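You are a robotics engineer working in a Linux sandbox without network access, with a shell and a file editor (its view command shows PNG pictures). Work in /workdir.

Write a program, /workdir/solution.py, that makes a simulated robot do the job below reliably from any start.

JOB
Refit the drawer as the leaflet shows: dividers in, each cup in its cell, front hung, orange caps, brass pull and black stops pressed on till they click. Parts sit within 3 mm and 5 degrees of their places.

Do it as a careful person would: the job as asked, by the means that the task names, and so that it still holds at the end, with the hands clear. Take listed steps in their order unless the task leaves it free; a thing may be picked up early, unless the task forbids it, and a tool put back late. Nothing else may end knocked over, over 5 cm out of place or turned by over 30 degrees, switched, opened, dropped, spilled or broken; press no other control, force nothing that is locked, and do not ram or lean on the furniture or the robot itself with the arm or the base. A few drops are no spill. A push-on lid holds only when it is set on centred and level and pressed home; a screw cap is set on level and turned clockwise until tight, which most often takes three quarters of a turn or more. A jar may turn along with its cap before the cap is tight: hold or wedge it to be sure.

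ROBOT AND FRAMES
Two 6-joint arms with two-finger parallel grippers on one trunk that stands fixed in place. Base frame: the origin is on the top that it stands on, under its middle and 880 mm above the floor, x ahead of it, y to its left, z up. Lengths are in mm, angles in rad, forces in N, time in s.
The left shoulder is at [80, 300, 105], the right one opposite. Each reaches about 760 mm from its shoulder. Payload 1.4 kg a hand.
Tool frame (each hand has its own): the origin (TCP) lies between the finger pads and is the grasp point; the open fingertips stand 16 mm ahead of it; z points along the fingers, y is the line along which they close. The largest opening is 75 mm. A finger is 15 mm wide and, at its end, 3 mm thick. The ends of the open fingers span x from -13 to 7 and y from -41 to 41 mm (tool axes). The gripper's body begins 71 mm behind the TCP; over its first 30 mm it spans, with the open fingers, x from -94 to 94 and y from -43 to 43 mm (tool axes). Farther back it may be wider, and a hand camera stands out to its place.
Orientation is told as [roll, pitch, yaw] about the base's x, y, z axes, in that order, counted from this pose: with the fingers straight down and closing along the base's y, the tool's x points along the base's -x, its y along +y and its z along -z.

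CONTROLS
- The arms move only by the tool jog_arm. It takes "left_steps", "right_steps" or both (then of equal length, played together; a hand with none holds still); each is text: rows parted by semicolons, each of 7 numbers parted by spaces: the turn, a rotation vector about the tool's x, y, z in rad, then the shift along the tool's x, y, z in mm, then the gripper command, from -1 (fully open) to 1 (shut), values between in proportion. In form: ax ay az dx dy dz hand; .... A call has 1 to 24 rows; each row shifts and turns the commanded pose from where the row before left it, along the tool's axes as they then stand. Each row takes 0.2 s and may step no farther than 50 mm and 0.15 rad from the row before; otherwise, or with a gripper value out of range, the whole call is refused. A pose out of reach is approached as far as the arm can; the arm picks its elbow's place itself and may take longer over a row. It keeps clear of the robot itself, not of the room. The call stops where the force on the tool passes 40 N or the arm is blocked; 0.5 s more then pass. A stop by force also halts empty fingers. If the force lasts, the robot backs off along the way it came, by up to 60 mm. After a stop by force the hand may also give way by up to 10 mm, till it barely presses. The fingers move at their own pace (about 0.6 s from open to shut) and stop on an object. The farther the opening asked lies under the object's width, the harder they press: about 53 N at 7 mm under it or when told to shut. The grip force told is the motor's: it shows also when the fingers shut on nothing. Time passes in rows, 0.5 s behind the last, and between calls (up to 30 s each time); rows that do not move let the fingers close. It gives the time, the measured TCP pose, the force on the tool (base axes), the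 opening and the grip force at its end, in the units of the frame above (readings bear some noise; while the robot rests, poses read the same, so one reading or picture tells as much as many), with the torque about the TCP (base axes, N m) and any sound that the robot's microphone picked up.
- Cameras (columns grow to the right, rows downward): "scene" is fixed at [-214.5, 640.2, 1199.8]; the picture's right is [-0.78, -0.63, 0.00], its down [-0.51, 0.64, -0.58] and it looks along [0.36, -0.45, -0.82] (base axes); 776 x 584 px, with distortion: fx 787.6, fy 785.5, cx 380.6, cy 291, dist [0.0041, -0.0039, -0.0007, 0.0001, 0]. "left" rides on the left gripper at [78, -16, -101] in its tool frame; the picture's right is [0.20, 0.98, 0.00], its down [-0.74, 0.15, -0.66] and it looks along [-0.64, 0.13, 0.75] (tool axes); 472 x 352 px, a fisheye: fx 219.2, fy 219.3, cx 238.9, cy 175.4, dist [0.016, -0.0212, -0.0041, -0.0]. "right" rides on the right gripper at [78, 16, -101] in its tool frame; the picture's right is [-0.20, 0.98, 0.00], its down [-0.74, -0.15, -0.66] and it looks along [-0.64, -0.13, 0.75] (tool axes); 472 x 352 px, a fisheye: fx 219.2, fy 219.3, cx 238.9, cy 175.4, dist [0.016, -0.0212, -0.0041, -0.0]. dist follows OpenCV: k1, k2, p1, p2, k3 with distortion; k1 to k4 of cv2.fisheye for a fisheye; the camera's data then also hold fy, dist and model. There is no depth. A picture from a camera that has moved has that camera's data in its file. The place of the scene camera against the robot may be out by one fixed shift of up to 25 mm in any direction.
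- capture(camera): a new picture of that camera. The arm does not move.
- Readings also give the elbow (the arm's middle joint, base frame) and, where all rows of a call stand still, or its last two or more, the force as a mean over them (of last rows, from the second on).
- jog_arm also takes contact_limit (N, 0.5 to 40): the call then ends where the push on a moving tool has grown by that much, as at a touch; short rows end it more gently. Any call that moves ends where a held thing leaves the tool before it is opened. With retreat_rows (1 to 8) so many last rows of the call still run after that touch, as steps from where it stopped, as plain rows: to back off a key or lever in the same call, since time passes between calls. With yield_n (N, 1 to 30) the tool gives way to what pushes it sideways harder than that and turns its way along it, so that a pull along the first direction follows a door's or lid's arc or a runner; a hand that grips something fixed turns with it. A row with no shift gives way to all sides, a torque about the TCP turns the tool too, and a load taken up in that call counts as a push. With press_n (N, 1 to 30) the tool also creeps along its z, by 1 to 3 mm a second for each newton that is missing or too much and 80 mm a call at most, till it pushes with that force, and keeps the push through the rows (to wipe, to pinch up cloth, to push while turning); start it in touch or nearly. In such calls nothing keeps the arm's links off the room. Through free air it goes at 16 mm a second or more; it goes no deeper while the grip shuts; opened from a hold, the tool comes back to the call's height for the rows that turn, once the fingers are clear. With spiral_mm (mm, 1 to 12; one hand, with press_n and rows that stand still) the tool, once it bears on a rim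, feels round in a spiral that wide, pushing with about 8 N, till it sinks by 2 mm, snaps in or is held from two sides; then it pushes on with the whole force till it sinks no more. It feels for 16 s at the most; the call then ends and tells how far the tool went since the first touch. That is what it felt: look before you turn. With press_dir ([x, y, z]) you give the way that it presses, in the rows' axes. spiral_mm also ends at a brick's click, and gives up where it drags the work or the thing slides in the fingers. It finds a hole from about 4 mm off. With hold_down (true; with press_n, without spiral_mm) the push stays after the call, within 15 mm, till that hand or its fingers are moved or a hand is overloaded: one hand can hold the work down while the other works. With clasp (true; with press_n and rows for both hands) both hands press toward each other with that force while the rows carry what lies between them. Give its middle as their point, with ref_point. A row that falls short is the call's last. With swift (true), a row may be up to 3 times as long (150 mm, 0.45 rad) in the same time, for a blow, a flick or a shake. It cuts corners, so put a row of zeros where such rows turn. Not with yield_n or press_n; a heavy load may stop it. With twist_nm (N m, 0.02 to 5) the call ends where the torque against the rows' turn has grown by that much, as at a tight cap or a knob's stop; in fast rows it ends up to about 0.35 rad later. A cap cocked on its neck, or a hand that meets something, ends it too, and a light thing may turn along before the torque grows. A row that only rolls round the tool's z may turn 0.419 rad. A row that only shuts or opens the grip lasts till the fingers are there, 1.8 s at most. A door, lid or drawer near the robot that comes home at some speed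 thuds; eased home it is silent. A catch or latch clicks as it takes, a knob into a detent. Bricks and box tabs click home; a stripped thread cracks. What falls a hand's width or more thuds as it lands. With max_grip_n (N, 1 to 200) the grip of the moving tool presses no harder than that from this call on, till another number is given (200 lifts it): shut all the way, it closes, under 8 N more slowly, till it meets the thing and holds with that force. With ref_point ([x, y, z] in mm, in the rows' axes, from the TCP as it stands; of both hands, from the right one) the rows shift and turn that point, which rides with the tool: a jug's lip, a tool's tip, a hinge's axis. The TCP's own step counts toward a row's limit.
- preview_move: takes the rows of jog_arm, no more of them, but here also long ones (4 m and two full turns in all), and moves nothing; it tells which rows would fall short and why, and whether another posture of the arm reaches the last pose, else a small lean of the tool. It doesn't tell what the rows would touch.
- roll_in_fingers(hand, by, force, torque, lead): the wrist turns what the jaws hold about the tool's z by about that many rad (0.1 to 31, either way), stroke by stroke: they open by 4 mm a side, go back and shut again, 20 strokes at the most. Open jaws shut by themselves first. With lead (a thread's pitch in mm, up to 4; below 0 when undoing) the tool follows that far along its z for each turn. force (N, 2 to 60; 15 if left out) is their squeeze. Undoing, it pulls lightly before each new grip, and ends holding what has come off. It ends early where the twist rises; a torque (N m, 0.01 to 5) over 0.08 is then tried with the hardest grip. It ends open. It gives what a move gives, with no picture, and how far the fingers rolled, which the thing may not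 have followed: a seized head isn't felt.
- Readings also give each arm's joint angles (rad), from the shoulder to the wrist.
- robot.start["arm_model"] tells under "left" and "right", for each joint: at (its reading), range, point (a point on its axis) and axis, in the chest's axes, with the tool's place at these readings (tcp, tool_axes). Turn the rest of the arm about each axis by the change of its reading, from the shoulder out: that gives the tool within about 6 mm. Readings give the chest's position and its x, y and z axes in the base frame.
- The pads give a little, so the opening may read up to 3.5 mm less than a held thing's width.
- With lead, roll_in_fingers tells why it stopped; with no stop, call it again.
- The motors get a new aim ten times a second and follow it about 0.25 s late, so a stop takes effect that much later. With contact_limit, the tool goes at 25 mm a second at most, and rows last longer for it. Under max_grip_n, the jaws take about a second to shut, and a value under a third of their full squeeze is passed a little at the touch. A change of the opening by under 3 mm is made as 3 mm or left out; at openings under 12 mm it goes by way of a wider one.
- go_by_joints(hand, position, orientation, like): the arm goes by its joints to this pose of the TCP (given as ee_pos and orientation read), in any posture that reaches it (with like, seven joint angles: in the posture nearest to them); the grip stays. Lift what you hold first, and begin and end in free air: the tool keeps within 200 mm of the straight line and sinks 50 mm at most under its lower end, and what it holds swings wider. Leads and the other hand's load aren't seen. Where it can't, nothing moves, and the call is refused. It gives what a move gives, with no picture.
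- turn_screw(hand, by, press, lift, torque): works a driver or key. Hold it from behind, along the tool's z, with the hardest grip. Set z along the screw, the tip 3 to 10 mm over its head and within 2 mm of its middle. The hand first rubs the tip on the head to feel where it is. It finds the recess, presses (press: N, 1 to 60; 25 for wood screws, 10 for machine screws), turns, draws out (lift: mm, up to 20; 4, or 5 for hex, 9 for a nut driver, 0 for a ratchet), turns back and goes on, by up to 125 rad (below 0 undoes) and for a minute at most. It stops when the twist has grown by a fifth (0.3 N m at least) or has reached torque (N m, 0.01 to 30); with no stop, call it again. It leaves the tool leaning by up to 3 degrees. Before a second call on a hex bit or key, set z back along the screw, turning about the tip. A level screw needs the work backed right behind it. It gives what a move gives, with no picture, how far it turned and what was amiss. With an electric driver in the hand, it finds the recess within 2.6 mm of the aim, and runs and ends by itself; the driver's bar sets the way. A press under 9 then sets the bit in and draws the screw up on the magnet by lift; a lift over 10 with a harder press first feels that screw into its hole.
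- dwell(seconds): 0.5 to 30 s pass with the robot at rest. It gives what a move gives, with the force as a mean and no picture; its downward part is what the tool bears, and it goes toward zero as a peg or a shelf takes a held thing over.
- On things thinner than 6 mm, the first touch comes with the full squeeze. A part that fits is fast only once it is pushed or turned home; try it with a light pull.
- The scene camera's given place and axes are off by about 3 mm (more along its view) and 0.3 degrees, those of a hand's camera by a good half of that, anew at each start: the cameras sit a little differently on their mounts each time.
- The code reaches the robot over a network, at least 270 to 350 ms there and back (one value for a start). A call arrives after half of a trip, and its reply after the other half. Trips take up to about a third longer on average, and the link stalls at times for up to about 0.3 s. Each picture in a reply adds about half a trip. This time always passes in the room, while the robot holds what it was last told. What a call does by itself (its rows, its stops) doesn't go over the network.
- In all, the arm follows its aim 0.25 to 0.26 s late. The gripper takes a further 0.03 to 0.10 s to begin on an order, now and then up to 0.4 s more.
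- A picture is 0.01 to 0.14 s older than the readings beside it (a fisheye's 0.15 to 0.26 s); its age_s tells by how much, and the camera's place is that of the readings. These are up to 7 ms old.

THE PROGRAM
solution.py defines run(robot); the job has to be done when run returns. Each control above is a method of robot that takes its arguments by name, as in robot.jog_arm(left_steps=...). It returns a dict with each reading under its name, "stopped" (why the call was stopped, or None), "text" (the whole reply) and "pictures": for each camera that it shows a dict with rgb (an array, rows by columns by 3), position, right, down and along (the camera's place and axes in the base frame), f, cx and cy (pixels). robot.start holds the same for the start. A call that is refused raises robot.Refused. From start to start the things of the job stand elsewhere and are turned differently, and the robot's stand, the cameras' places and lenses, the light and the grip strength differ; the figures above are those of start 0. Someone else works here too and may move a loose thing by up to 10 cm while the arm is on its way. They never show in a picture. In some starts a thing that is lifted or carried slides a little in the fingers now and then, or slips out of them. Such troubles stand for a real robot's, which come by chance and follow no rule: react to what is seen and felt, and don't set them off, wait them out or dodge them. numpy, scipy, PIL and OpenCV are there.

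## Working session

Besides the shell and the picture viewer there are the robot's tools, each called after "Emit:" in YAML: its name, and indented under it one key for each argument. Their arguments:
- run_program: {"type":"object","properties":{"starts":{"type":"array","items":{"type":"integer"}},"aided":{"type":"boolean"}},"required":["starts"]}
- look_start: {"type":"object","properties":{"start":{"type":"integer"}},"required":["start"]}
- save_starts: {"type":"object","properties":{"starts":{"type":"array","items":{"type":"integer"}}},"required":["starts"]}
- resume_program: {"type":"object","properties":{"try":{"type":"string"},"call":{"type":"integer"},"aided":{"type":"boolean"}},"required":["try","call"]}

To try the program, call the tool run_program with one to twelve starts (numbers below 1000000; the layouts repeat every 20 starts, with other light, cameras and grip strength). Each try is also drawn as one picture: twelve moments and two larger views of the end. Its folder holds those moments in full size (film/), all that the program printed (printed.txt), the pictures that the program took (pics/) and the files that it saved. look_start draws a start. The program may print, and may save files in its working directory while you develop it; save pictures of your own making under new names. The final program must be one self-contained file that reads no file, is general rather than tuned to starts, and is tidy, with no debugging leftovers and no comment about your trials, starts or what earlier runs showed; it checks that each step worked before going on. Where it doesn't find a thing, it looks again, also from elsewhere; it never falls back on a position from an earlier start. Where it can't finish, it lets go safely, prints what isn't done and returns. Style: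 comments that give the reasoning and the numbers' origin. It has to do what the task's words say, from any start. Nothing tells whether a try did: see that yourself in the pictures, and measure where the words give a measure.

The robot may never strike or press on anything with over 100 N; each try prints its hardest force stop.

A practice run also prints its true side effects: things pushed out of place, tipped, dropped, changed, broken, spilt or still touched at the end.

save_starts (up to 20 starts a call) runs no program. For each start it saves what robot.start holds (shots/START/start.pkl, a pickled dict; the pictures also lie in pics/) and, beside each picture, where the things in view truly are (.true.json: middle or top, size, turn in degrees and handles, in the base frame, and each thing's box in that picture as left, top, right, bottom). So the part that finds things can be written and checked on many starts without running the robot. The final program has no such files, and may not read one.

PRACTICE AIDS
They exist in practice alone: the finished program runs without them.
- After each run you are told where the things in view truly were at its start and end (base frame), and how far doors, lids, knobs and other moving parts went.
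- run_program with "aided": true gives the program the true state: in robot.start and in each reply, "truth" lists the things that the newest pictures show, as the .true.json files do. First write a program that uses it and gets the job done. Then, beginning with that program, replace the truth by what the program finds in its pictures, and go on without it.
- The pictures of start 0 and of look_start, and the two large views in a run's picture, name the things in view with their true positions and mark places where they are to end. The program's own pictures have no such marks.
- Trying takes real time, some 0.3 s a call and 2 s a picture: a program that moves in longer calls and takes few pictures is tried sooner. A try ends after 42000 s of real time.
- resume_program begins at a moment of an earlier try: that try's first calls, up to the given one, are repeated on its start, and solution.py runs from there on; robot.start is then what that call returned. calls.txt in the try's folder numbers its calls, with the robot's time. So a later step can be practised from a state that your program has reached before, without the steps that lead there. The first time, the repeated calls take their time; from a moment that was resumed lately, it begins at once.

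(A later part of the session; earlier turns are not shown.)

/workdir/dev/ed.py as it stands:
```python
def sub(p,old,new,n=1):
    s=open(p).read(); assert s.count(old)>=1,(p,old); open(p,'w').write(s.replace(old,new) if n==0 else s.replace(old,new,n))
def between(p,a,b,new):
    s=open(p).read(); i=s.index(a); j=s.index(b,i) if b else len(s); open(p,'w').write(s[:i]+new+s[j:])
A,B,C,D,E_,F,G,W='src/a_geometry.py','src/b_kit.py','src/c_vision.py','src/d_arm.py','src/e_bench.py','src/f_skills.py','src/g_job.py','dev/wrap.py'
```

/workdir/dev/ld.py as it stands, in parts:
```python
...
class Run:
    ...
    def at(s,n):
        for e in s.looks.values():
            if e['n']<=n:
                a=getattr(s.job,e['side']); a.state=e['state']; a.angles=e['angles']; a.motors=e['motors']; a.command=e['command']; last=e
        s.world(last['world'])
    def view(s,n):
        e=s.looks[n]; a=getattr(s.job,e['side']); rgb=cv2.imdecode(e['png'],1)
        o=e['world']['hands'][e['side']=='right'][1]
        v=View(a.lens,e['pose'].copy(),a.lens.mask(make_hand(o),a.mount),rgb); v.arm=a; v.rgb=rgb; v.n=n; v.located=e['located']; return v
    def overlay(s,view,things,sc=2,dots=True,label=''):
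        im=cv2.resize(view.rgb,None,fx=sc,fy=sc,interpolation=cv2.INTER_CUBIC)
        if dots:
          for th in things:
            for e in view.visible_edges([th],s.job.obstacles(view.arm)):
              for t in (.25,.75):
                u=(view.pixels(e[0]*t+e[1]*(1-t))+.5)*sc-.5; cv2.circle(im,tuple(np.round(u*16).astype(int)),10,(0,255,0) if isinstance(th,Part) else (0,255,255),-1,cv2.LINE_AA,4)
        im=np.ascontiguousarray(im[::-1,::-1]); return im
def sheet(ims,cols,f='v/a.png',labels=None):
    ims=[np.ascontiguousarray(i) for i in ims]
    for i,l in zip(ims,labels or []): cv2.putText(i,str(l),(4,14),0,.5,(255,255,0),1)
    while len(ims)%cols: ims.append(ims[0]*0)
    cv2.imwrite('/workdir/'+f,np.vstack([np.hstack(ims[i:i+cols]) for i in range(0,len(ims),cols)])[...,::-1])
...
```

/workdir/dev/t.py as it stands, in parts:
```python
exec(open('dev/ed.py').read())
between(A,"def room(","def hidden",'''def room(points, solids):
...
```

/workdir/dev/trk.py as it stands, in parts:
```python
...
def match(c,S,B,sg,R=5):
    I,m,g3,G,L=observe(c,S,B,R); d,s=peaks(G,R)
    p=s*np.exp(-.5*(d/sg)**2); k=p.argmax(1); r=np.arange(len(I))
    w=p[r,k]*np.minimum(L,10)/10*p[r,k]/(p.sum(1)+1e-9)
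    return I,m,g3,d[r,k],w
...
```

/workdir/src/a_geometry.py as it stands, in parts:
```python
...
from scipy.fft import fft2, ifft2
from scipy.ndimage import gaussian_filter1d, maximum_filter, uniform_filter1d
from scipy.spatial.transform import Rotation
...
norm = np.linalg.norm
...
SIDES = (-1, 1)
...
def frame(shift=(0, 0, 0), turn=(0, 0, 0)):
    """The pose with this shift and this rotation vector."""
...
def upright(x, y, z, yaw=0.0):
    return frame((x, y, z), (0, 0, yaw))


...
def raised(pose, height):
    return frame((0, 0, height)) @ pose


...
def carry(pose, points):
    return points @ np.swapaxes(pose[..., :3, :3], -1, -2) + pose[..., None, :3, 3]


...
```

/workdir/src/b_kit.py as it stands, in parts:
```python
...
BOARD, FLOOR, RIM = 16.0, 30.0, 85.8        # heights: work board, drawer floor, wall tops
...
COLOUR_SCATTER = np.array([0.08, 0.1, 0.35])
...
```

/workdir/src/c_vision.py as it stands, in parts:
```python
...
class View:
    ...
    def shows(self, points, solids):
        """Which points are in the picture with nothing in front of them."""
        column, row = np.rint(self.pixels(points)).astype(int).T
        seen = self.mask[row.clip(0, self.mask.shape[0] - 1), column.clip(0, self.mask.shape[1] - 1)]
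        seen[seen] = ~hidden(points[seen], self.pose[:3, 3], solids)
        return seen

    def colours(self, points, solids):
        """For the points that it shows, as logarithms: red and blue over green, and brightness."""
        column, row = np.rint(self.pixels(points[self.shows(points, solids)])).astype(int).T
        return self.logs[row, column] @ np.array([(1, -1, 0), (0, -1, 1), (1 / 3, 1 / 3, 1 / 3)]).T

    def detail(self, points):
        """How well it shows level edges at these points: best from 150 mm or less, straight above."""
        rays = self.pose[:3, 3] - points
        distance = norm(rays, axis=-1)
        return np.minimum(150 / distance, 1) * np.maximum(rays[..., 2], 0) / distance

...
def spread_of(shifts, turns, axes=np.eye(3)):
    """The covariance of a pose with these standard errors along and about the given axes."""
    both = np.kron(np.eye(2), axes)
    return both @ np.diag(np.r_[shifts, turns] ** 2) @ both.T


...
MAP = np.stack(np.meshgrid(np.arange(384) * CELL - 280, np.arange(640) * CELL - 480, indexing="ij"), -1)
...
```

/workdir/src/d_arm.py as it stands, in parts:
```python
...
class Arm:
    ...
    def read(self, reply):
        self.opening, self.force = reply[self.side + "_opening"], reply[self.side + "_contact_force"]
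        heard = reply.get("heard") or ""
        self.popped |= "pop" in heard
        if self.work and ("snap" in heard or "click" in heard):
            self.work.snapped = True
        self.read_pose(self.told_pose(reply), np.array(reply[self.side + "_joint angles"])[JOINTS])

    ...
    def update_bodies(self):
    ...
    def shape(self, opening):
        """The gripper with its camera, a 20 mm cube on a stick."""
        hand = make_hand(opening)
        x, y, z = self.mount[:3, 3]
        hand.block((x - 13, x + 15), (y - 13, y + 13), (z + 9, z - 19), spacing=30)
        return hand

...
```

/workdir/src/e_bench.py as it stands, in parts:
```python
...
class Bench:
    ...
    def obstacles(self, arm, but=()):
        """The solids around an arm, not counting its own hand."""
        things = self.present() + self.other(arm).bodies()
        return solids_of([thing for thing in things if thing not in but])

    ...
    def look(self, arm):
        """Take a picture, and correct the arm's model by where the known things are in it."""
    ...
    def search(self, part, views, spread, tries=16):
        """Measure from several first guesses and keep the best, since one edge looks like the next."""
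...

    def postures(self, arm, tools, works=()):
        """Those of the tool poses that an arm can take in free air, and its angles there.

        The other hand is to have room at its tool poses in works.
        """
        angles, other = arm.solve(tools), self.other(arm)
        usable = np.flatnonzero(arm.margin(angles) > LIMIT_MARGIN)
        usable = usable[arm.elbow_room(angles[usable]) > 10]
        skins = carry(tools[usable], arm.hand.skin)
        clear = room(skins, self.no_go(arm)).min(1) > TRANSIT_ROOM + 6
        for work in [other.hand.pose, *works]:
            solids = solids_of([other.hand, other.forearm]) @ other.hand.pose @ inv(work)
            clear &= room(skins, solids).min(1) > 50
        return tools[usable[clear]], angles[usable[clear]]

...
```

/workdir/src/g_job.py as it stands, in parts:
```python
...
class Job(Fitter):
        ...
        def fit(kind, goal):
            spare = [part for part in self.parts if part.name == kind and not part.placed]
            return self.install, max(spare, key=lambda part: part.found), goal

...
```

```bash
cd /workdir && cat src/c_vision.py; cat dev/x_topple.py
```

```text
# ---------------------------------------------------------------- pictures

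def camera_pose(picture):
    pose = frame(picture["position"])
    u, _, vt = np.linalg.svd(np.array([picture["right"], picture["down"], picture["along"]]).T)
    pose[:3, :3] = u @ vt
    return pose


class Lens:
    """A hand camera's fisheye."""

    def __init__(self, picture):
        self.focal = np.array([picture["f"], picture["fy"]])
        self.centre = np.array([picture["cx"], picture["cy"]])
        self.dist = np.r_[np.asarray(picture["dist"])[::-1], 1]
        self.shape = picture["rgb"].shape[:2]

    def project(self, points):
        off_axis = norm(points[..., :2], axis=-1) + 1e-9
        angle = np.arctan2(off_axis, points[..., 2])
        bounded = np.minimum(angle, 1.2)            # the polynomial folds back farther out
        scale = angle * np.polyval(self.dist, bounded ** 2) / off_axis
        return points[..., :2] * scale[..., None] * self.focal + self.centre

    def mask(self, hand, mount):
        """The pixels that show the room: inside the image circle and beside the own hand."""
        covered = np.zeros(self.shape, np.uint8)
        weights = np.linspace(0, 1, 5)[:, None, None, None]
        for corners in carry(inv(mount), hand.corners):
            filled = (corners[:, None] * weights + corners[None] * (1 - weights)).reshape(-1, 3)
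            cv2.fillConvexPoly(covered, cv2.convexHull(self.project(filled).astype(np.int32)), 1)
        free = np.zeros(self.shape, np.uint8)
        cv2.circle(free, tuple(int(v) for v in self.centre), 228, 1, -1)
        free[:2] = free[-2:] = free[:, :2] = free[:, -2:] = 0
        return (free > 0) & (cv2.dilate(covered, np.ones((5, 5), np.uint8)) == 0)


class View:
    """A camera at a pose in the kit's frame, with or without a picture."""

    def __init__(self, lens, pose, mask, rgb=None):
        self.lens, self.pose, self.mask = lens, pose, mask
        if rgb is not None:
            # Logarithms make a contrast the same in light and shade; colour counts double,
            # since shadows change it little.
            self.logs = np.log(rgb.astype(np.float32) + 12)
            self.tones = 2 * self.logs - self.logs.mean(2, keepdims=True)

    def pixels(self, points):
        return self.lens.project((points - self.pose[:3, 3]) @ self.pose[:3, :3])

    def shows(self, points, solids):
        """Which points are in the picture with nothing in front of them."""
        column, row = np.rint(self.pixels(points)).astype(int).T
        seen = self.mask[row.clip(0, self.mask.shape[0] - 1), column.clip(0, self.mask.shape[1] - 1)]
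        seen[seen] = ~hidden(points[seen], self.pose[:3, 3], solids)
        return seen

    def colours(self, points, solids):
        """For the points that it shows, as logarithms: red and blue over green, and brightness."""
        column, row = np.rint(self.pixels(points[self.shows(points, solids)])).astype(int).T
        return self.logs[row, column] @ np.array([(1, -1, 0), (0, -1, 1), (1 / 3, 1 / 3, 1 / 3)]).T

    def detail(self, points):
        """How well it shows level edges at these points: best from 150 mm or less, straight above."""
        rays = self.pose[:3, 3] - points
        distance = norm(rays, axis=-1)
        return np.minimum(150 / distance, 1) * np.maximum(rays[..., 2], 0) / distance

    def visible_edges(self, things, solids):
        edges = np.concatenate([thing.edges(self.pose[:3, 3]) for thing in things])
        for share in (0.15, 0.85):
            edges = edges[self.shows(edges[:, 0] * share + edges[:, 1] * (1 - share), solids)]
        return edges[norm(self.pixels(edges[:, 0]) - self.pixels(edges[:, 1]), axis=1) > 2]

    def slopes(self, edges, centre):
        """Per edge piece: pixels that it moves sideways for each mm and rad of a motion about
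        centre, its normal in the picture, and a weight that grows with its length there."""
        along = self.pixels(edges[:, 1]) - self.pixels(edges[:, 0])
        length = norm(along, axis=1) + 1e-9
        normal = along[:, ::-1] * (-1, 1) / length[:, None]
        middle = edges.mean(1)
        moves = self.pixels(middle[:, None] + 0.01 * np.eye(3)) - self.pixels(middle)[:, None]
        slope = (moves * normal[:, None]).sum(2) / 0.01
        return np.hstack([slope, np.cross(middle - centre, slope)]), normal, np.minimum(length / 12, 1)

    def contrasts(self, edges, normal, reach, step):
        """Per edge piece: the contrast across it at offsets from -reach to reach pixels."""
        shares = np.linspace(0.12, 0.88, 7)[:, None]
        spots = self.pixels(edges[:, :1] * (1 - shares) + edges[:, 1:] * shares)
        offsets = np.arange(-reach - 1, reach + 1.01, step)
        grid = (spots[:, :, None] + offsets[:, None] * normal[:, None, None]).astype(np.float32)
        if not len(edges):
            return np.zeros((0, len(offsets) - round(2 / step)))
        tones = cv2.remap(self.tones, grid.reshape(-1, len(offsets), 2), None, cv2.INTER_CUBIC,
                          borderMode=cv2.BORDER_REPLICATE).reshape(*grid.shape[:3], 3).mean(1)
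        span = round(2 / step)
        return norm(tones[:, span:] - tones[:, :-span], axis=2) / np.sqrt(3)


PIXEL_NOISE = 0.5       # how well one edge piece is located, in pixels


def probe(sights, move, centre, reach, step):
    """Slopes, weights and contrasts of the edges of all sights (view, edges) after a motion."""
    found = []
    for view, edges in sights:
        edges = carry(move, edges)
        slopes, normal, weight = view.slopes(edges, centre)
        found.append((slopes, weight, view.contrasts(edges, normal, reach, step)))
    return [np.concatenate(column) for column in zip(*found)]


def rough_fit(sights, centre, spread):
    """Search the motions that the covariance spread allows, from blurred to sharp contrasts."""
    root = np.linalg.cholesky(spread)
    slopes = np.concatenate([view.slopes(edges, centre)[0] for view, edges in sights]) @ root
    blur = np.percentile(norm(slopes, axis=1), 80)
    reach = int(np.clip(3 * blur + 10, 12, 45))
    _, weight, contrast = probe(sights, np.eye(4), centre, reach, 1.0)
    contrast = contrast / (contrast + 0.15)         # a faint edge counts nearly like a strong one
    slopes, rows = slopes.astype(np.float32), np.arange(len(slopes)) * (2 * reach + 1)
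    tries, scatter = RNG.normal(size=(3000, 6)).astype(np.float32), 0.5
    for width in np.geomspace(np.clip(blur / 3, 1, 3), 0.7, 7):
        ridge = gaussian_filter1d(contrast, width, axis=1)
        ridge = (ridge - uniform_filter1d(ridge, 21, axis=1)) * weight[:, None] * width
        ridge[:, [0, -1]] = 0
        offsets = (tries @ slopes.T + (reach + 0.5)).astype(np.int32).clip(0, 2 * reach)
        score = ridge.ravel()[rows + offsets].sum(1) - 0.15 * (tries ** 2).sum(1)
        best = tries[np.argsort(-score)[:80]]
        noise = RNG.normal(size=(1600, 6)) * RNG.uniform(0.1, 1, (1600, 1)) * scatter
        tries = np.concatenate([best, np.repeat(best, 20, 0) + noise]).astype(np.float32)
        scatter *= 0.62
    return root @ best[0]


def register(sights, centre, spread):
    """Find the motion about centre that lays the edges on those in the pictures.

    Gives the motion (shift and turn), the information that the pictures hold about it, and for
    each edge piece how surely it has found a partner, and the most that this could be.
    """
    count = sum(len(edges) for _, edges in sights)
    if count < 4:
        return np.zeros(6), np.zeros((6, 6)), np.zeros(count), np.zeros(count)
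    step = rough_fit(sights, centre, spread)
    for widths in ((1.5, 1.2, 1.0), (0.8, 0.6, 0.6, 0.6)):
        slopes, weight, contrast = probe(sights, motion(step, centre), centre + step[:3], 5, 0.5)
        before, here, after = contrast[:, :-2], contrast[:, 1:-1], contrast[:, 2:]
        peak = (here > before) & (here >= after) & (here > 0.03)
        shift = 0.5 * (before - after) / np.minimum(before - 2 * here + after, -1e-9)
        place = (np.arange(1, contrast.shape[1] - 1) + np.where(peak, shift, 0)) * 0.5 - 5
        strength = np.where(peak, here / (here + 0.12), 0)
        rows, more = np.arange(len(slopes)), np.zeros(6)
        for width in widths:
            odds = strength * np.exp(-0.5 * ((place - (slopes @ more)[:, None]) / width) ** 2)
            partner = odds.argmax(1)
            trust = weight * odds[rows, partner] ** 2 / (odds.sum(1) + 1e-9)
            information = slopes.T @ (slopes * trust[:, None]) / PIXEL_NOISE ** 2
            pull = slopes.T @ (trust * place[rows, partner]) / PIXEL_NOISE ** 2
            more = np.linalg.solve(information + inv(spread), pull - inv(spread) @ step)
        step = gap(frame(centre), frame(centre + step[:3] + more[:3], more[3:]) @ frame(turn=step[3:]))
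    return step, information, trust, weight


def spread_of(shifts, turns, axes=np.eye(3)):
    """The covariance of a pose with these standard errors along and about the given axes."""
    both = np.kron(np.eye(2), axes)
    return both @ np.diag(np.r_[shifts, turns] ** 2) @ both.T


CELL = 1.5      # mm per cell of a map
MAP = np.stack(np.meshgrid(np.arange(384) * CELL - 280, np.arange(640) * CELL - 480, indexing="ij"), -1)


def edge_map(views, height):
    """The edges that the views show on a level plane; only those at that height add up.

    An edge is a complex number with twice its normal's angle, so that its sign doesn't matter.
    """
    points, total, weights = np.dstack([MAP, np.full(MAP.shape[:2], height)]), 0, 0.5
    for view in views:
        pixels = view.pixels(points).astype(np.float32)
        tones = cv2.GaussianBlur(cv2.remap(view.tones, pixels, None, cv2.INTER_LINEAR), (0, 0), 0.7)
        along_x, along_y = np.gradient(tones, axis=(0, 1))
        edges = ((along_x + 1j * along_y) ** 2).mean(2)
        weight = view.detail(points) * cv2.remap(view.mask.astype(np.uint8), pixels, None, cv2.INTER_NEAREST)
        total, weights = total + weight * edges / (np.abs(edges) + 0.05 ** 2), weights + weight
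    return total / weights


def matches(edges, outline, yaws, count):
    """The likeliest places (x, y, yaw) of an outline of level edge pieces on a map, with scores."""
    spectrum = fft2(edges.astype(np.complex64))
    best, turns = np.full(edges.shape, -np.inf), np.zeros(edges.shape)
    shares = np.linspace(0.05, 0.95, 10)[:, None, None]
    for yaw in yaws:
        turned = carry(upright(0, 0, 0, yaw), outline)
        along = (turned[:, 1] - turned[:, 0]) @ (1, 1j, 0)
        cells = np.rint((turned[:, 0] * shares + turned[:, 1] * (1 - shares)) / CELL).astype(int)
        stamp = np.zeros(edges.shape, np.complex64)
        np.add.at(stamp, (cells[..., 0], cells[..., 1]), np.tile(-along ** 2 / np.abs(along), (10, 1)))
        score = ifft2(spectrum * fft2(stamp).conj()).real / (10 * np.abs(along).sum())
        turns[score > best], best = yaw, np.maximum(score, best)
    peaks = np.argwhere(best == maximum_filter(best, 9))
    peaks = peaks[np.argsort(-best[tuple(peaks.T)])[:count]]
    return [(*MAP[i, j], turns[i, j], best[i, j]) for i, j in peaks]


def colour_at(points, views, solids):
    """The middling colour that the views show at some points."""
    samples = np.vstack([np.zeros((0, 3))] + [view.colours(points, solids) for view in views])
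    return np.median(samples, 0) if len(samples) else np.full(3, np.nan)

_install = Fitter.install
def _topple(self, part, goal):
    if part.falls and not getattr(part, 'toppled', 0):
        part.toppled = 1; arm = self.right
        rng = np.random.default_rng(int(abs(arm.state[0]) * 1000) + len(part.name))
        fall = part.falls[rng.integers(8)]
        for _ in range(2):
            self.make_way()
            grips = [g for g in part.grips if not g.inside]
            take = self.strains(arm, part, [(g.taking, g.wide) for g in grips], part.pose[None], raised(part.pose, part.lift)[None])[0]
            rests = self.resting_places(part, 300); rests = part.alike(rests[(rests[:, 2, 3] > 5) & (rests[:, 0, 3] > -40) & (rests[:, 0, 3] < 150)] @ fall)
            c = take + self.strains(arm, part, [(g.pose, g.wide) for g in grips], rests, raised(rests, part.lift))
            ok = np.argwhere(c < max(3, c.min() + 1))
            if not np.isfinite(c.min()): say('TOPPLE impossible'); break
            i, j = ok[rng.integers(len(ok))]; say('TOPPLE', showp(rests[i]), len(ok), c[i, j])
            self.pick(arm, part, grips[j]); self.set_down(arm, rests[i])
        part.found = False; part.fell = True; say('TOPPLED', showp(part.pose))
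    return _install(self, part, goal)
Fitter.install = _topple
```

```bash
cd /workdir && cat > dev/t48.py <<'EOF'
# in-hand slides: total in-hand correction at the first look(s) after a transit
import re,glob,collections,numpy as np
ev=collections.defaultdict(list); cnt=collections.Counter()
for f in sorted(glob.glob('runs/02[3569]_*/out.txt')+glob.glob('runs/03[3-5]_*/out.txt')+glob.glob('runs/04*/out.txt')):
    L=open(f).read().split('\n')
    for i,l in enumerate(L):
        w=l.split('] ',1)[-1].strip()
        if w in('INSERT','SET_DOWN'):
            first=None; last=None; name=None
            for x in L[i+1:i+14]:
                y=x.split('] ',1)[-1].strip()
                if y.startswith(('ALIGN','RELEASE','SETBACK','follow')): break
                m=re.match(r'(measure|search) (.*?) \d fit (\S+) moved \[(.*?)\] at \[(.*?)\]',y)
                if m:
                    mv=np.array(m[4].split(),float); at=np.array(m[5].split(),float)
                    if first is None: first=at-mv[:3]; rot=np.zeros(3); name=m[2]; best=0
                    if float(m[3])>best+0.03: best=float(m[3]); last=at; rot=rot+mv[3:]
            if name:
                k=name.split()[-1]; cnt[k]+=1; d=last-first
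                if np.linalg.norm(d)>3 or np.linalg.norm(rot)>45: ev[k].append('%s %s dz%.0f dxy%.0f r%.0f'%(f[5:-8].replace('_start','/'),w[0],d[2],np.hypot(*d[:2]),np.linalg.norm(rot)))
for k in cnt: print(k,cnt[k],len(ev[k]),'; '.join(ev[k][:45]))
EOF
python3 dev/t48.py
```

```text
divider 567 66 023/54 I dz4 dxy9 r25; 023/54 I dz-1 dxy5 r30; 023/55 I dz-5 dxy2 r26; 023/56 I dz-2 dxy5 r4; 023/57 I dz1 dxy7 r17; 023/57 I dz1 dxy3 r4; 023/57 I dz2 dxy5 r21; 023/58 I dz-1 dxy4 r14; 023/59 I dz5 dxy7 r50; 025/64 I dz-3 dxy1 r32; 025/64 I dz-1 dxy3 r8; 025/65 I dz1 dxy3 r9; 025/66 I dz2 dxy11 r15; 025/66 I dz-5 dxy1 r14; 025/69 I dz-5 dxy2 r34; 025/70 I dz-4 dxy9 r14; 025/70 I dz0 dxy10 r18; 025/73 I dz2 dxy11 r4; 025/73 I dz1 dxy9 r15; 026/75 I dz-3 dxy10 r25; 026/75 I dz-1 dxy9 r11; 026/76 I dz4 dxy1 r26; 026/81 I dz2 dxy4 r69; 026/82 I dz4 dxy1 r37; 026/82 I dz-0 dxy4 r7; 026/82 I dz-8 dxy1 r16; 026/82 I dz-0 dxy4 r8; 026/84 I dz-5 dxy5 r9; 026/84 I dz5 dxy1 r78; 026/84 I dz-2 dxy11 r6; 029/88 I dz-2 dxy21 r10; 029/88 I dz-2 dxy6 r23; 029/88 S dz-1 dxy2 r83; 029/88 I dz-2 dxy6 r13; 029/88 I dz2 dxy2 r90; 029/91 I dz4 dxy2 r35; 029/91 I dz-2 dxy3 r11; 029/93 I dz-2 dxy1 r48; 029/93 I dz-5 dxy0 r14; 029/94 I dz-9 dxy0 r33; 029/97 I dz1 dxy3 r12; 033/101 I dz-8 dxy0 r31; 033/102 I dz-8 dxy1 r22; 033/104 I dz-3 dxy0 r15; 033/104 I dz-4 dxy1 r44
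cup 374 56 023/56 I dz1 dxy3 r35; 023/57 I dz3 dxy2 r27; 023/58 I dz2 dxy3 r47; 025/67 I dz3 dxy4 r20; 025/68 I dz3 dxy1 r16; 025/70 I dz6 dxy1 r31; 025/71 I dz-1 dxy2 r47; 025/72 I dz2 dxy2 r25; 025/72 I dz5 dxy3 r17; 025/73 I dz2 dxy2 r25; 026/76 I dz-1 dxy0 r49; 026/76 I dz4 dxy3 r24; 026/77 I dz4 dxy1 r29; 026/78 I dz3 dxy1 r15; 026/80 I dz3 dxy2 r13; 026/83 I dz4 dxy3 r23; 026/85 I dz3 dxy2 r29; 029/90 I dz2 dxy2 r22; 029/91 I dz-5 dxy7 r167; 029/91 I dz4 dxy3 r29; 029/93 I dz5 dxy2 r48; 029/94 I dz2 dxy2 r14; 029/95 I dz1 dxy3 r13; 029/96 I dz4 dxy1 r23; 033/100 I dz2 dxy3 r54; 033/101 I dz1 dxy3 r9; 033/105 I dz3 dxy4 r45; 033/107 I dz5 dxy1 r20; 033/112 I dz1 dxy4 r19; 033/112 I dz2 dxy2 r30; 033/127 I dz5 dxy2 r49; 033/98 I dz1 dxy3 r46; 034/109 I dz0 dxy1 r46; 034/109 I dz2 dxy2 r12; 034/109 I dz3 dxy2 r22; 034/111 I dz1 dxy3 r21; 034/113 I dz2 dxy3 r12; 034/118 I dz7 dxy1 r17; 034/118 S dz1 dxy4 r17; 034/118 S dz5 dxy7 r141; 035/121 I dz2 dxy2 r45; 035/124 I dz1 dxy3 r43; 035/128 I dz5 dxy3 r18; 035/130 I dz3 dxy1 r18; 035/132 I dz1 dxy3 r86
front 179 44 023/55 S dz-2 dxy4 r17; 023/55 I dz1 dxy4 r40; 023/59 I dz4 dxy9 r23; 025/62 S dz-1 dxy7 r18; 025/62 I dz4 dxy8 r17; 025/63 S dz1 dxy4 r14; 025/65 I dz6 dxy6 r17; 025/66 I dz-1 dxy13 r38; 025/69 S dz-0 dxy9 r12; 025/69 I dz2 dxy8 r89; 025/69 S dz8 dxy18 r353; 025/69 S dz20 dxy5 r173; 025/69 S dz2 dxy2 r55; 025/69 S dz-4 dxy2 r38; 025/70 I dz-2 dxy7 r82; 025/73 S dz-1 dxy3 r21; 026/75 I dz1 dxy9 r15; 026/78 S dz-3 dxy0 r18; 026/78 S dz11 dxy16 r190; 026/84 I dz-2 dxy4 r19; 029/86 I dz-1 dxy5 r16; 029/91 S dz1 dxy5 r38; 029/91 I dz3 dxy1 r15; 029/95 I dz5 dxy9 r27; 029/97 I dz-3 dxy4 r17; 033/101 I dz-0 dxy11 r35; 033/102 I dz-3 dxy2 r19; 033/104 I dz-3 dxy10 r13; 033/105 I dz-2 dxy3 r16; 033/112 I dz7 dxy7 r17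; 033/99 I dz1 dxy12 r27; 034/114 I dz3 dxy12 r21; 034/115 I dz-3 dxy3 r7; 034/117 I dz6 dxy7 r19; 034/118 S dz-3 dxy5 r25; 034/118 I dz1 dxy12 r37; 035/125 I dz4 dxy2 r23; 035/128 I dz-1 dxy3 r28; 035/129 S dz-3 dxy3 r13; 035/130 I dz-6 dxy4 r32; 035/132 I dz-2 dxy3 r17; 040/136 I dz-1 dxy3 r19; 040/143 I dz-2 dxy2 r10; 040/145 S dz-0 dxy7 r14
cap 231 2 023/55 I dz1 dxy1 r95; 023/56 I dz-3 dxy2 r5
pull 75 3 026/84 I dz-4 dxy1 r40; 033/101 I dz-4 dxy1 r39; 033/107 I dz-3 dxy1 r6
stop 215 2 023/54 I dz0 dxy1 r267; 023/58 I dz-8 dxy8 r18
```

```bash
cd /workdir && cat > /tmp/q.py <<'EOF'
import sys
exec(open('/workdir/dev/ld.py').read())
R=Run('040_start144')
ns=[n for n in R.looks if 547<n<=589]; print(ns,[R.looks[n]['side'][0] for n in ns])
ims=[R.view(n).rgb[::-1,::-1] for n in ns if R.looks[n]['side']=='right'][:6]
sheet(ims,3)
EOF
python3 /tmp/q.py
```

```text
[551, 554, 557, 563, 566, 569, 572, 578, 581, 584, 587] ['r', 'r', 'r', 'l', 'l', 'l', 'l', 'r', 'r', 'r', 'r']
```

View /workdir/v/a.png

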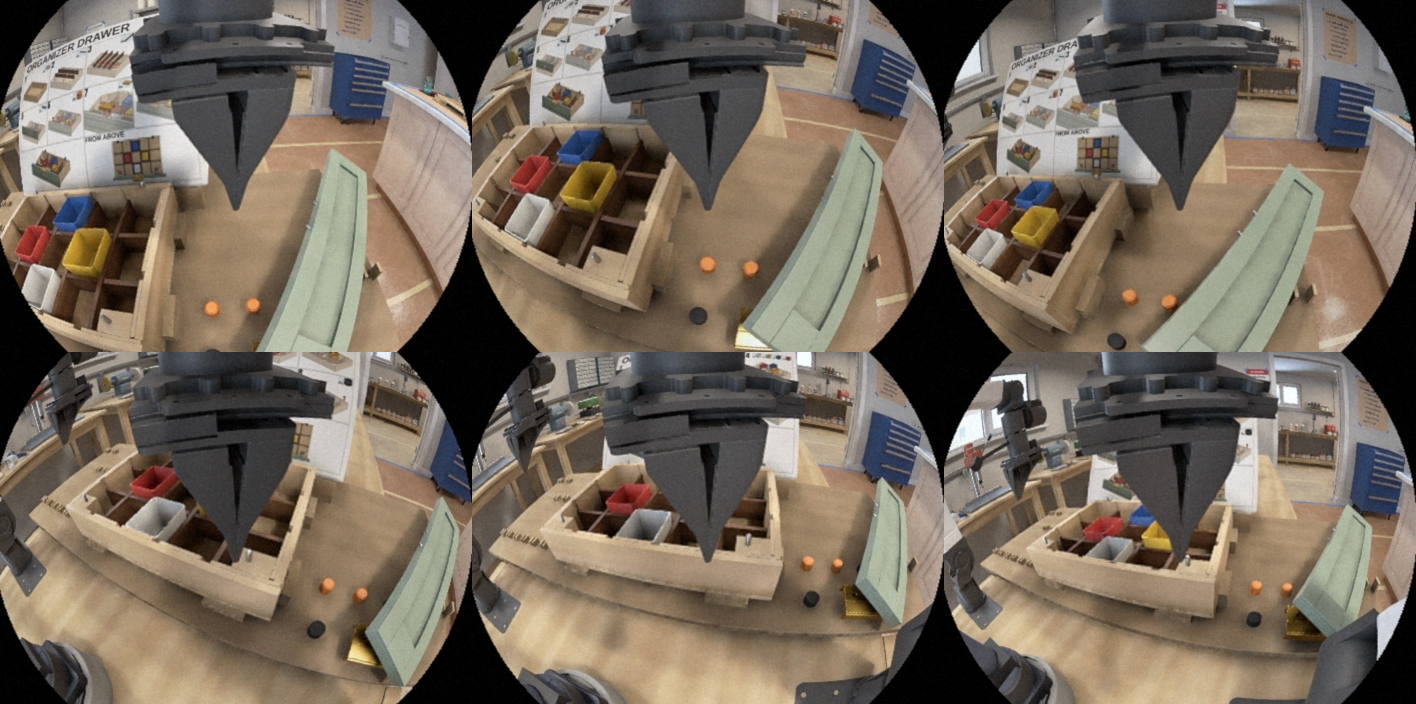

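```bash
cd /workdir && cat > /tmp/q.py <<'EOF'
import sys
exec(open('/workdir/dev/ld.py').read())
ims=[]
def votes(job,part,views):
    points=np.dstack([MAP[::4,::4],np.full((96,160),45.)]).reshape(-1,3)
    seen,like=np.zeros((2,len(points)))
    for view in views:
        solids=job.obstacles(view.arm,but=[part])
        shown=view.shows(points,solids)
        c=view.colours(points[shown],solids)
        w=view.detail(points[shown])
        like[shown]+=w*(norm((c-part.colour)/COLOUR_SCATTER,axis=1)<2)
        seen[shown]+=w
    return (like/(seen+0.2)).reshape(96,160)
cases=[('040_start144',547,558),('040_start144',547,589),('040_start144',590,601)]+[('040_start%d'%s,0,52) for s in (134,135,136,137,138,139,140,141,142)]
for name,a,b in cases:
    R=Run(name); ns=[n for n in R.looks if a<n<=b and (a or R.looks[n]['side']=='right')]; R.at(ns[-1]); 
    for x in R.job.arms: x.angles=x.home; x.update_bodies(); x.hand.pose=raised(x.hand.pose,900)
    V=[R.view(n) for n in ns]; m=votes(R.job,R.job.front,V)
    im=cv2.resize(cv2.applyColorMap((255*m[::-1,::-1]).astype(np.uint8),cv2.COLORMAP_VIRIDIS)[...,::-1],None,fx=2.5,fy=2.5,interpolation=0); ims.append(im)
sheet(ims,4)
EOF
python3 /tmp/q.py
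```

```text
(no output)
```

View /workdir/v/a.png

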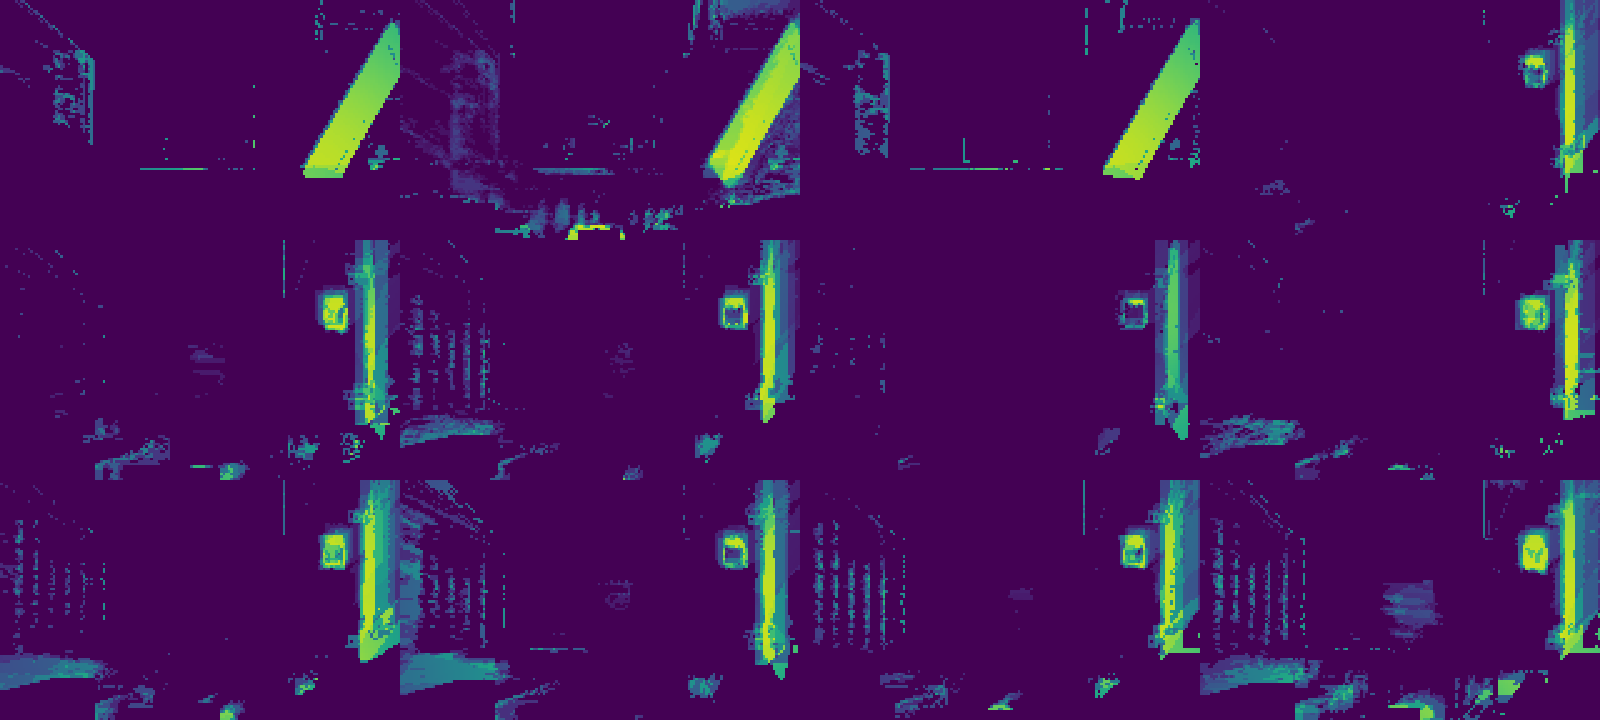

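```bash
cd /workdir && cp -r src src_bak12 && cat > /tmp/e1.py <<'EOF'
exec(open('dev/ed.py').read())
sub(A,"from scipy.ndimage import gaussian_filter1d, maximum_filter, uniform_filter1d","from scipy.ndimage import gaussian_filter1d, label, maximum_filter, uniform_filter1d")
sub(E_,'''    def postures(self, arm, tools, works=()):''','''    def blot(self, part, views):
        """The largest patch that has a part's colour in most views, as points some 30 mm over the board."""
        grid = np.mgrid[-280:300:6, -560:560:6, 45:46] * 1.0
        points = grid.reshape(3, -1).T
        votes = np.full(len(points), -0.1)
        for view in views:
            solids = self.obstacles(view.arm, but=[part])
            shown = view.shows(points, solids)
            alike = norm((view.colours(points[shown], solids) - part.colour) / COLOUR_SCATTER, axis=1) < 2
            votes[shown] += view.detail(points[shown]) * (alike - 0.55)
        patches = label(votes.reshape(grid.shape[1:]) > 0)[0].ravel()
        return points[patches == np.bincount(patches)[1:].argmax() + 1]

    def detect_toppled(self, part, views):
        """Find a part that is long along its y, however it leans or lies, on whatever it has fallen."""
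        blot, fits = self.blot(part, views), []
        middle = blot.mean(0)
        x, y, _ = np.linalg.svd(blot - middle, full_matrices=False)[2][0]
        views = sorted(views, key=lambda view: -(view.detail(blot) * view.shows(blot, self.drawer.solids())).sum())[:4]
        for side, tilt in itertools.product(SIDES, np.radians(range(-90, 91, 30))):
            heading = upright(*middle, np.arctan2(y, x) + side * np.pi / 2)
            pose = heading @ frame(turn=(0, tilt, 0)) @ frame(part.size * (0, 0, -0.5))
            part.pose = raised(pose, BOARD - carry(pose, part.skin)[:, 2].min())
            doubt = spread_of((10, 14, 7), (0.03, 0.15, 0.03), heading[:3, :3])
            self.search(part, views, doubt, 8)
            fits.append((part.evidence, part.pose, doubt))
        finer = []
        for _, part.pose, doubt in sorted(fits, key=lambda fit: -fit[0])[:4]:
            finer.append((self.search(part, views, doubt / 3, 16), part.evidence, part.pose))
        fit, _, part.pose = max(finer, key=lambda fit: fit[1])
        part.found = part.known = fit > part.least_fit
        self.dbg = fits, finer

    def postures(self, arm, tools, works=()):''')
EOF
python3 /tmp/e1.py; cat > dev/t49.py <<'EOF'
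exec(open('/workdir/dev/ld.py').read())
R=Run(sys.argv[1]); job=R.job; p=job.front; ims=[]
def tr(P): c=carry(P,np.array([[17.5,0,46]]))[0]; return '%s yaw %.1f tilt %.1f slope %.1f'%(np.round(c+(297,0,0),1),np.degrees(np.arctan2(P[1,1],P[0,1])),np.degrees(np.arctan2(-P[2,0],P[2,2])),np.degrees(P[2,1]))
for ab in sys.argv[2:]:
    a,b=map(int,ab.split('-')); ns=[n for n in R.looks if a<n<=b]; R.at(ns[-1])
    for x in job.arms: x.angles=x.home; x.update_bodies(); x.hand.pose=raised(x.hand.pose,900)
    V=[R.view(n) for n in ns]; t=time.time(); job.detect_toppled(p,V)
    print(ab,len(V),p.found,tr(p.pose),'%.0fs'%(time.time()-t),[int(f[0]) for f in job.dbg[0]],[(round(float(f[0]),2),int(f[1])) for f in job.dbg[1]])
    ims.append(R.overlay(V[-1],[p],1))
sheet(ims,3)
EOF
python3 dev/t49.py 040_start144 547-558 547-589 590-601 632-643 674-685 716-757
```

```text
547-558 3 True [ 318.3 -374.9   36.9] yaw -30.8 tilt 113.1 slope -1.4 30s [19, 42, 1, 3, 4, 23, 61, 21, 12, -14, 9, 20, 60, 36] [(0.59, 61), (0.57, 60), (0.3, 42), (0.57, 60)]
547-589 11 True [ 318.2 -374.8   36.4] yaw -30.7 tilt 112.9 slope -1.3 32s [18, 51, -2, -7, 6, 27, 41, 20, 18, -21, 0, 14, 75, 26] [(0.57, 74), (0.31, 51), (0.59, 77), (0.32, 27)]
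590-601 3 True [ 322.  -369.6   39.1] yaw 149.2 tilt 67.0 slope 1.3 21s [31, 49, -1, -4, 8, 27, 23, 16, 8, -16, -20, 9, 70, 23] [(0.61, 70), (0.31, 49), (0.31, 50), (0.33, 27)]
632-643 3 True [ 322.1 -369.7   39.5] yaw 149.2 tilt 66.8 slope 1.4 21s [34, 37, -2, 3, 9, 17, 33, 0, 14, -6, 2, 55, 58, 26] [(0.59, 58), (0.59, 58), (0.28, 36), (0.28, 36)]
674-685 3 True [ 321.8 -369.7   39.8] yaw 149.4 tilt 67.5 slope 1.5 19s [36, 38, -9, -7, 22, 21, 41, 1, 2, 2, 11, 20, 55, 41] [(0.61, 55), (0.61, 54), (0.62, 54), (0.33, 39)]
716-757 11 True [ 321.5 -369.3   39.4] yaw 149.2 tilt 66.8 slope 1.3 27s [47, 45, -7, -24, -4, 31, 60, 24, 15, -23, -12, 10, 71, 59] [(0.56, 71), (0.41, 60), (0.39, 60), (0.29, 49)]
```

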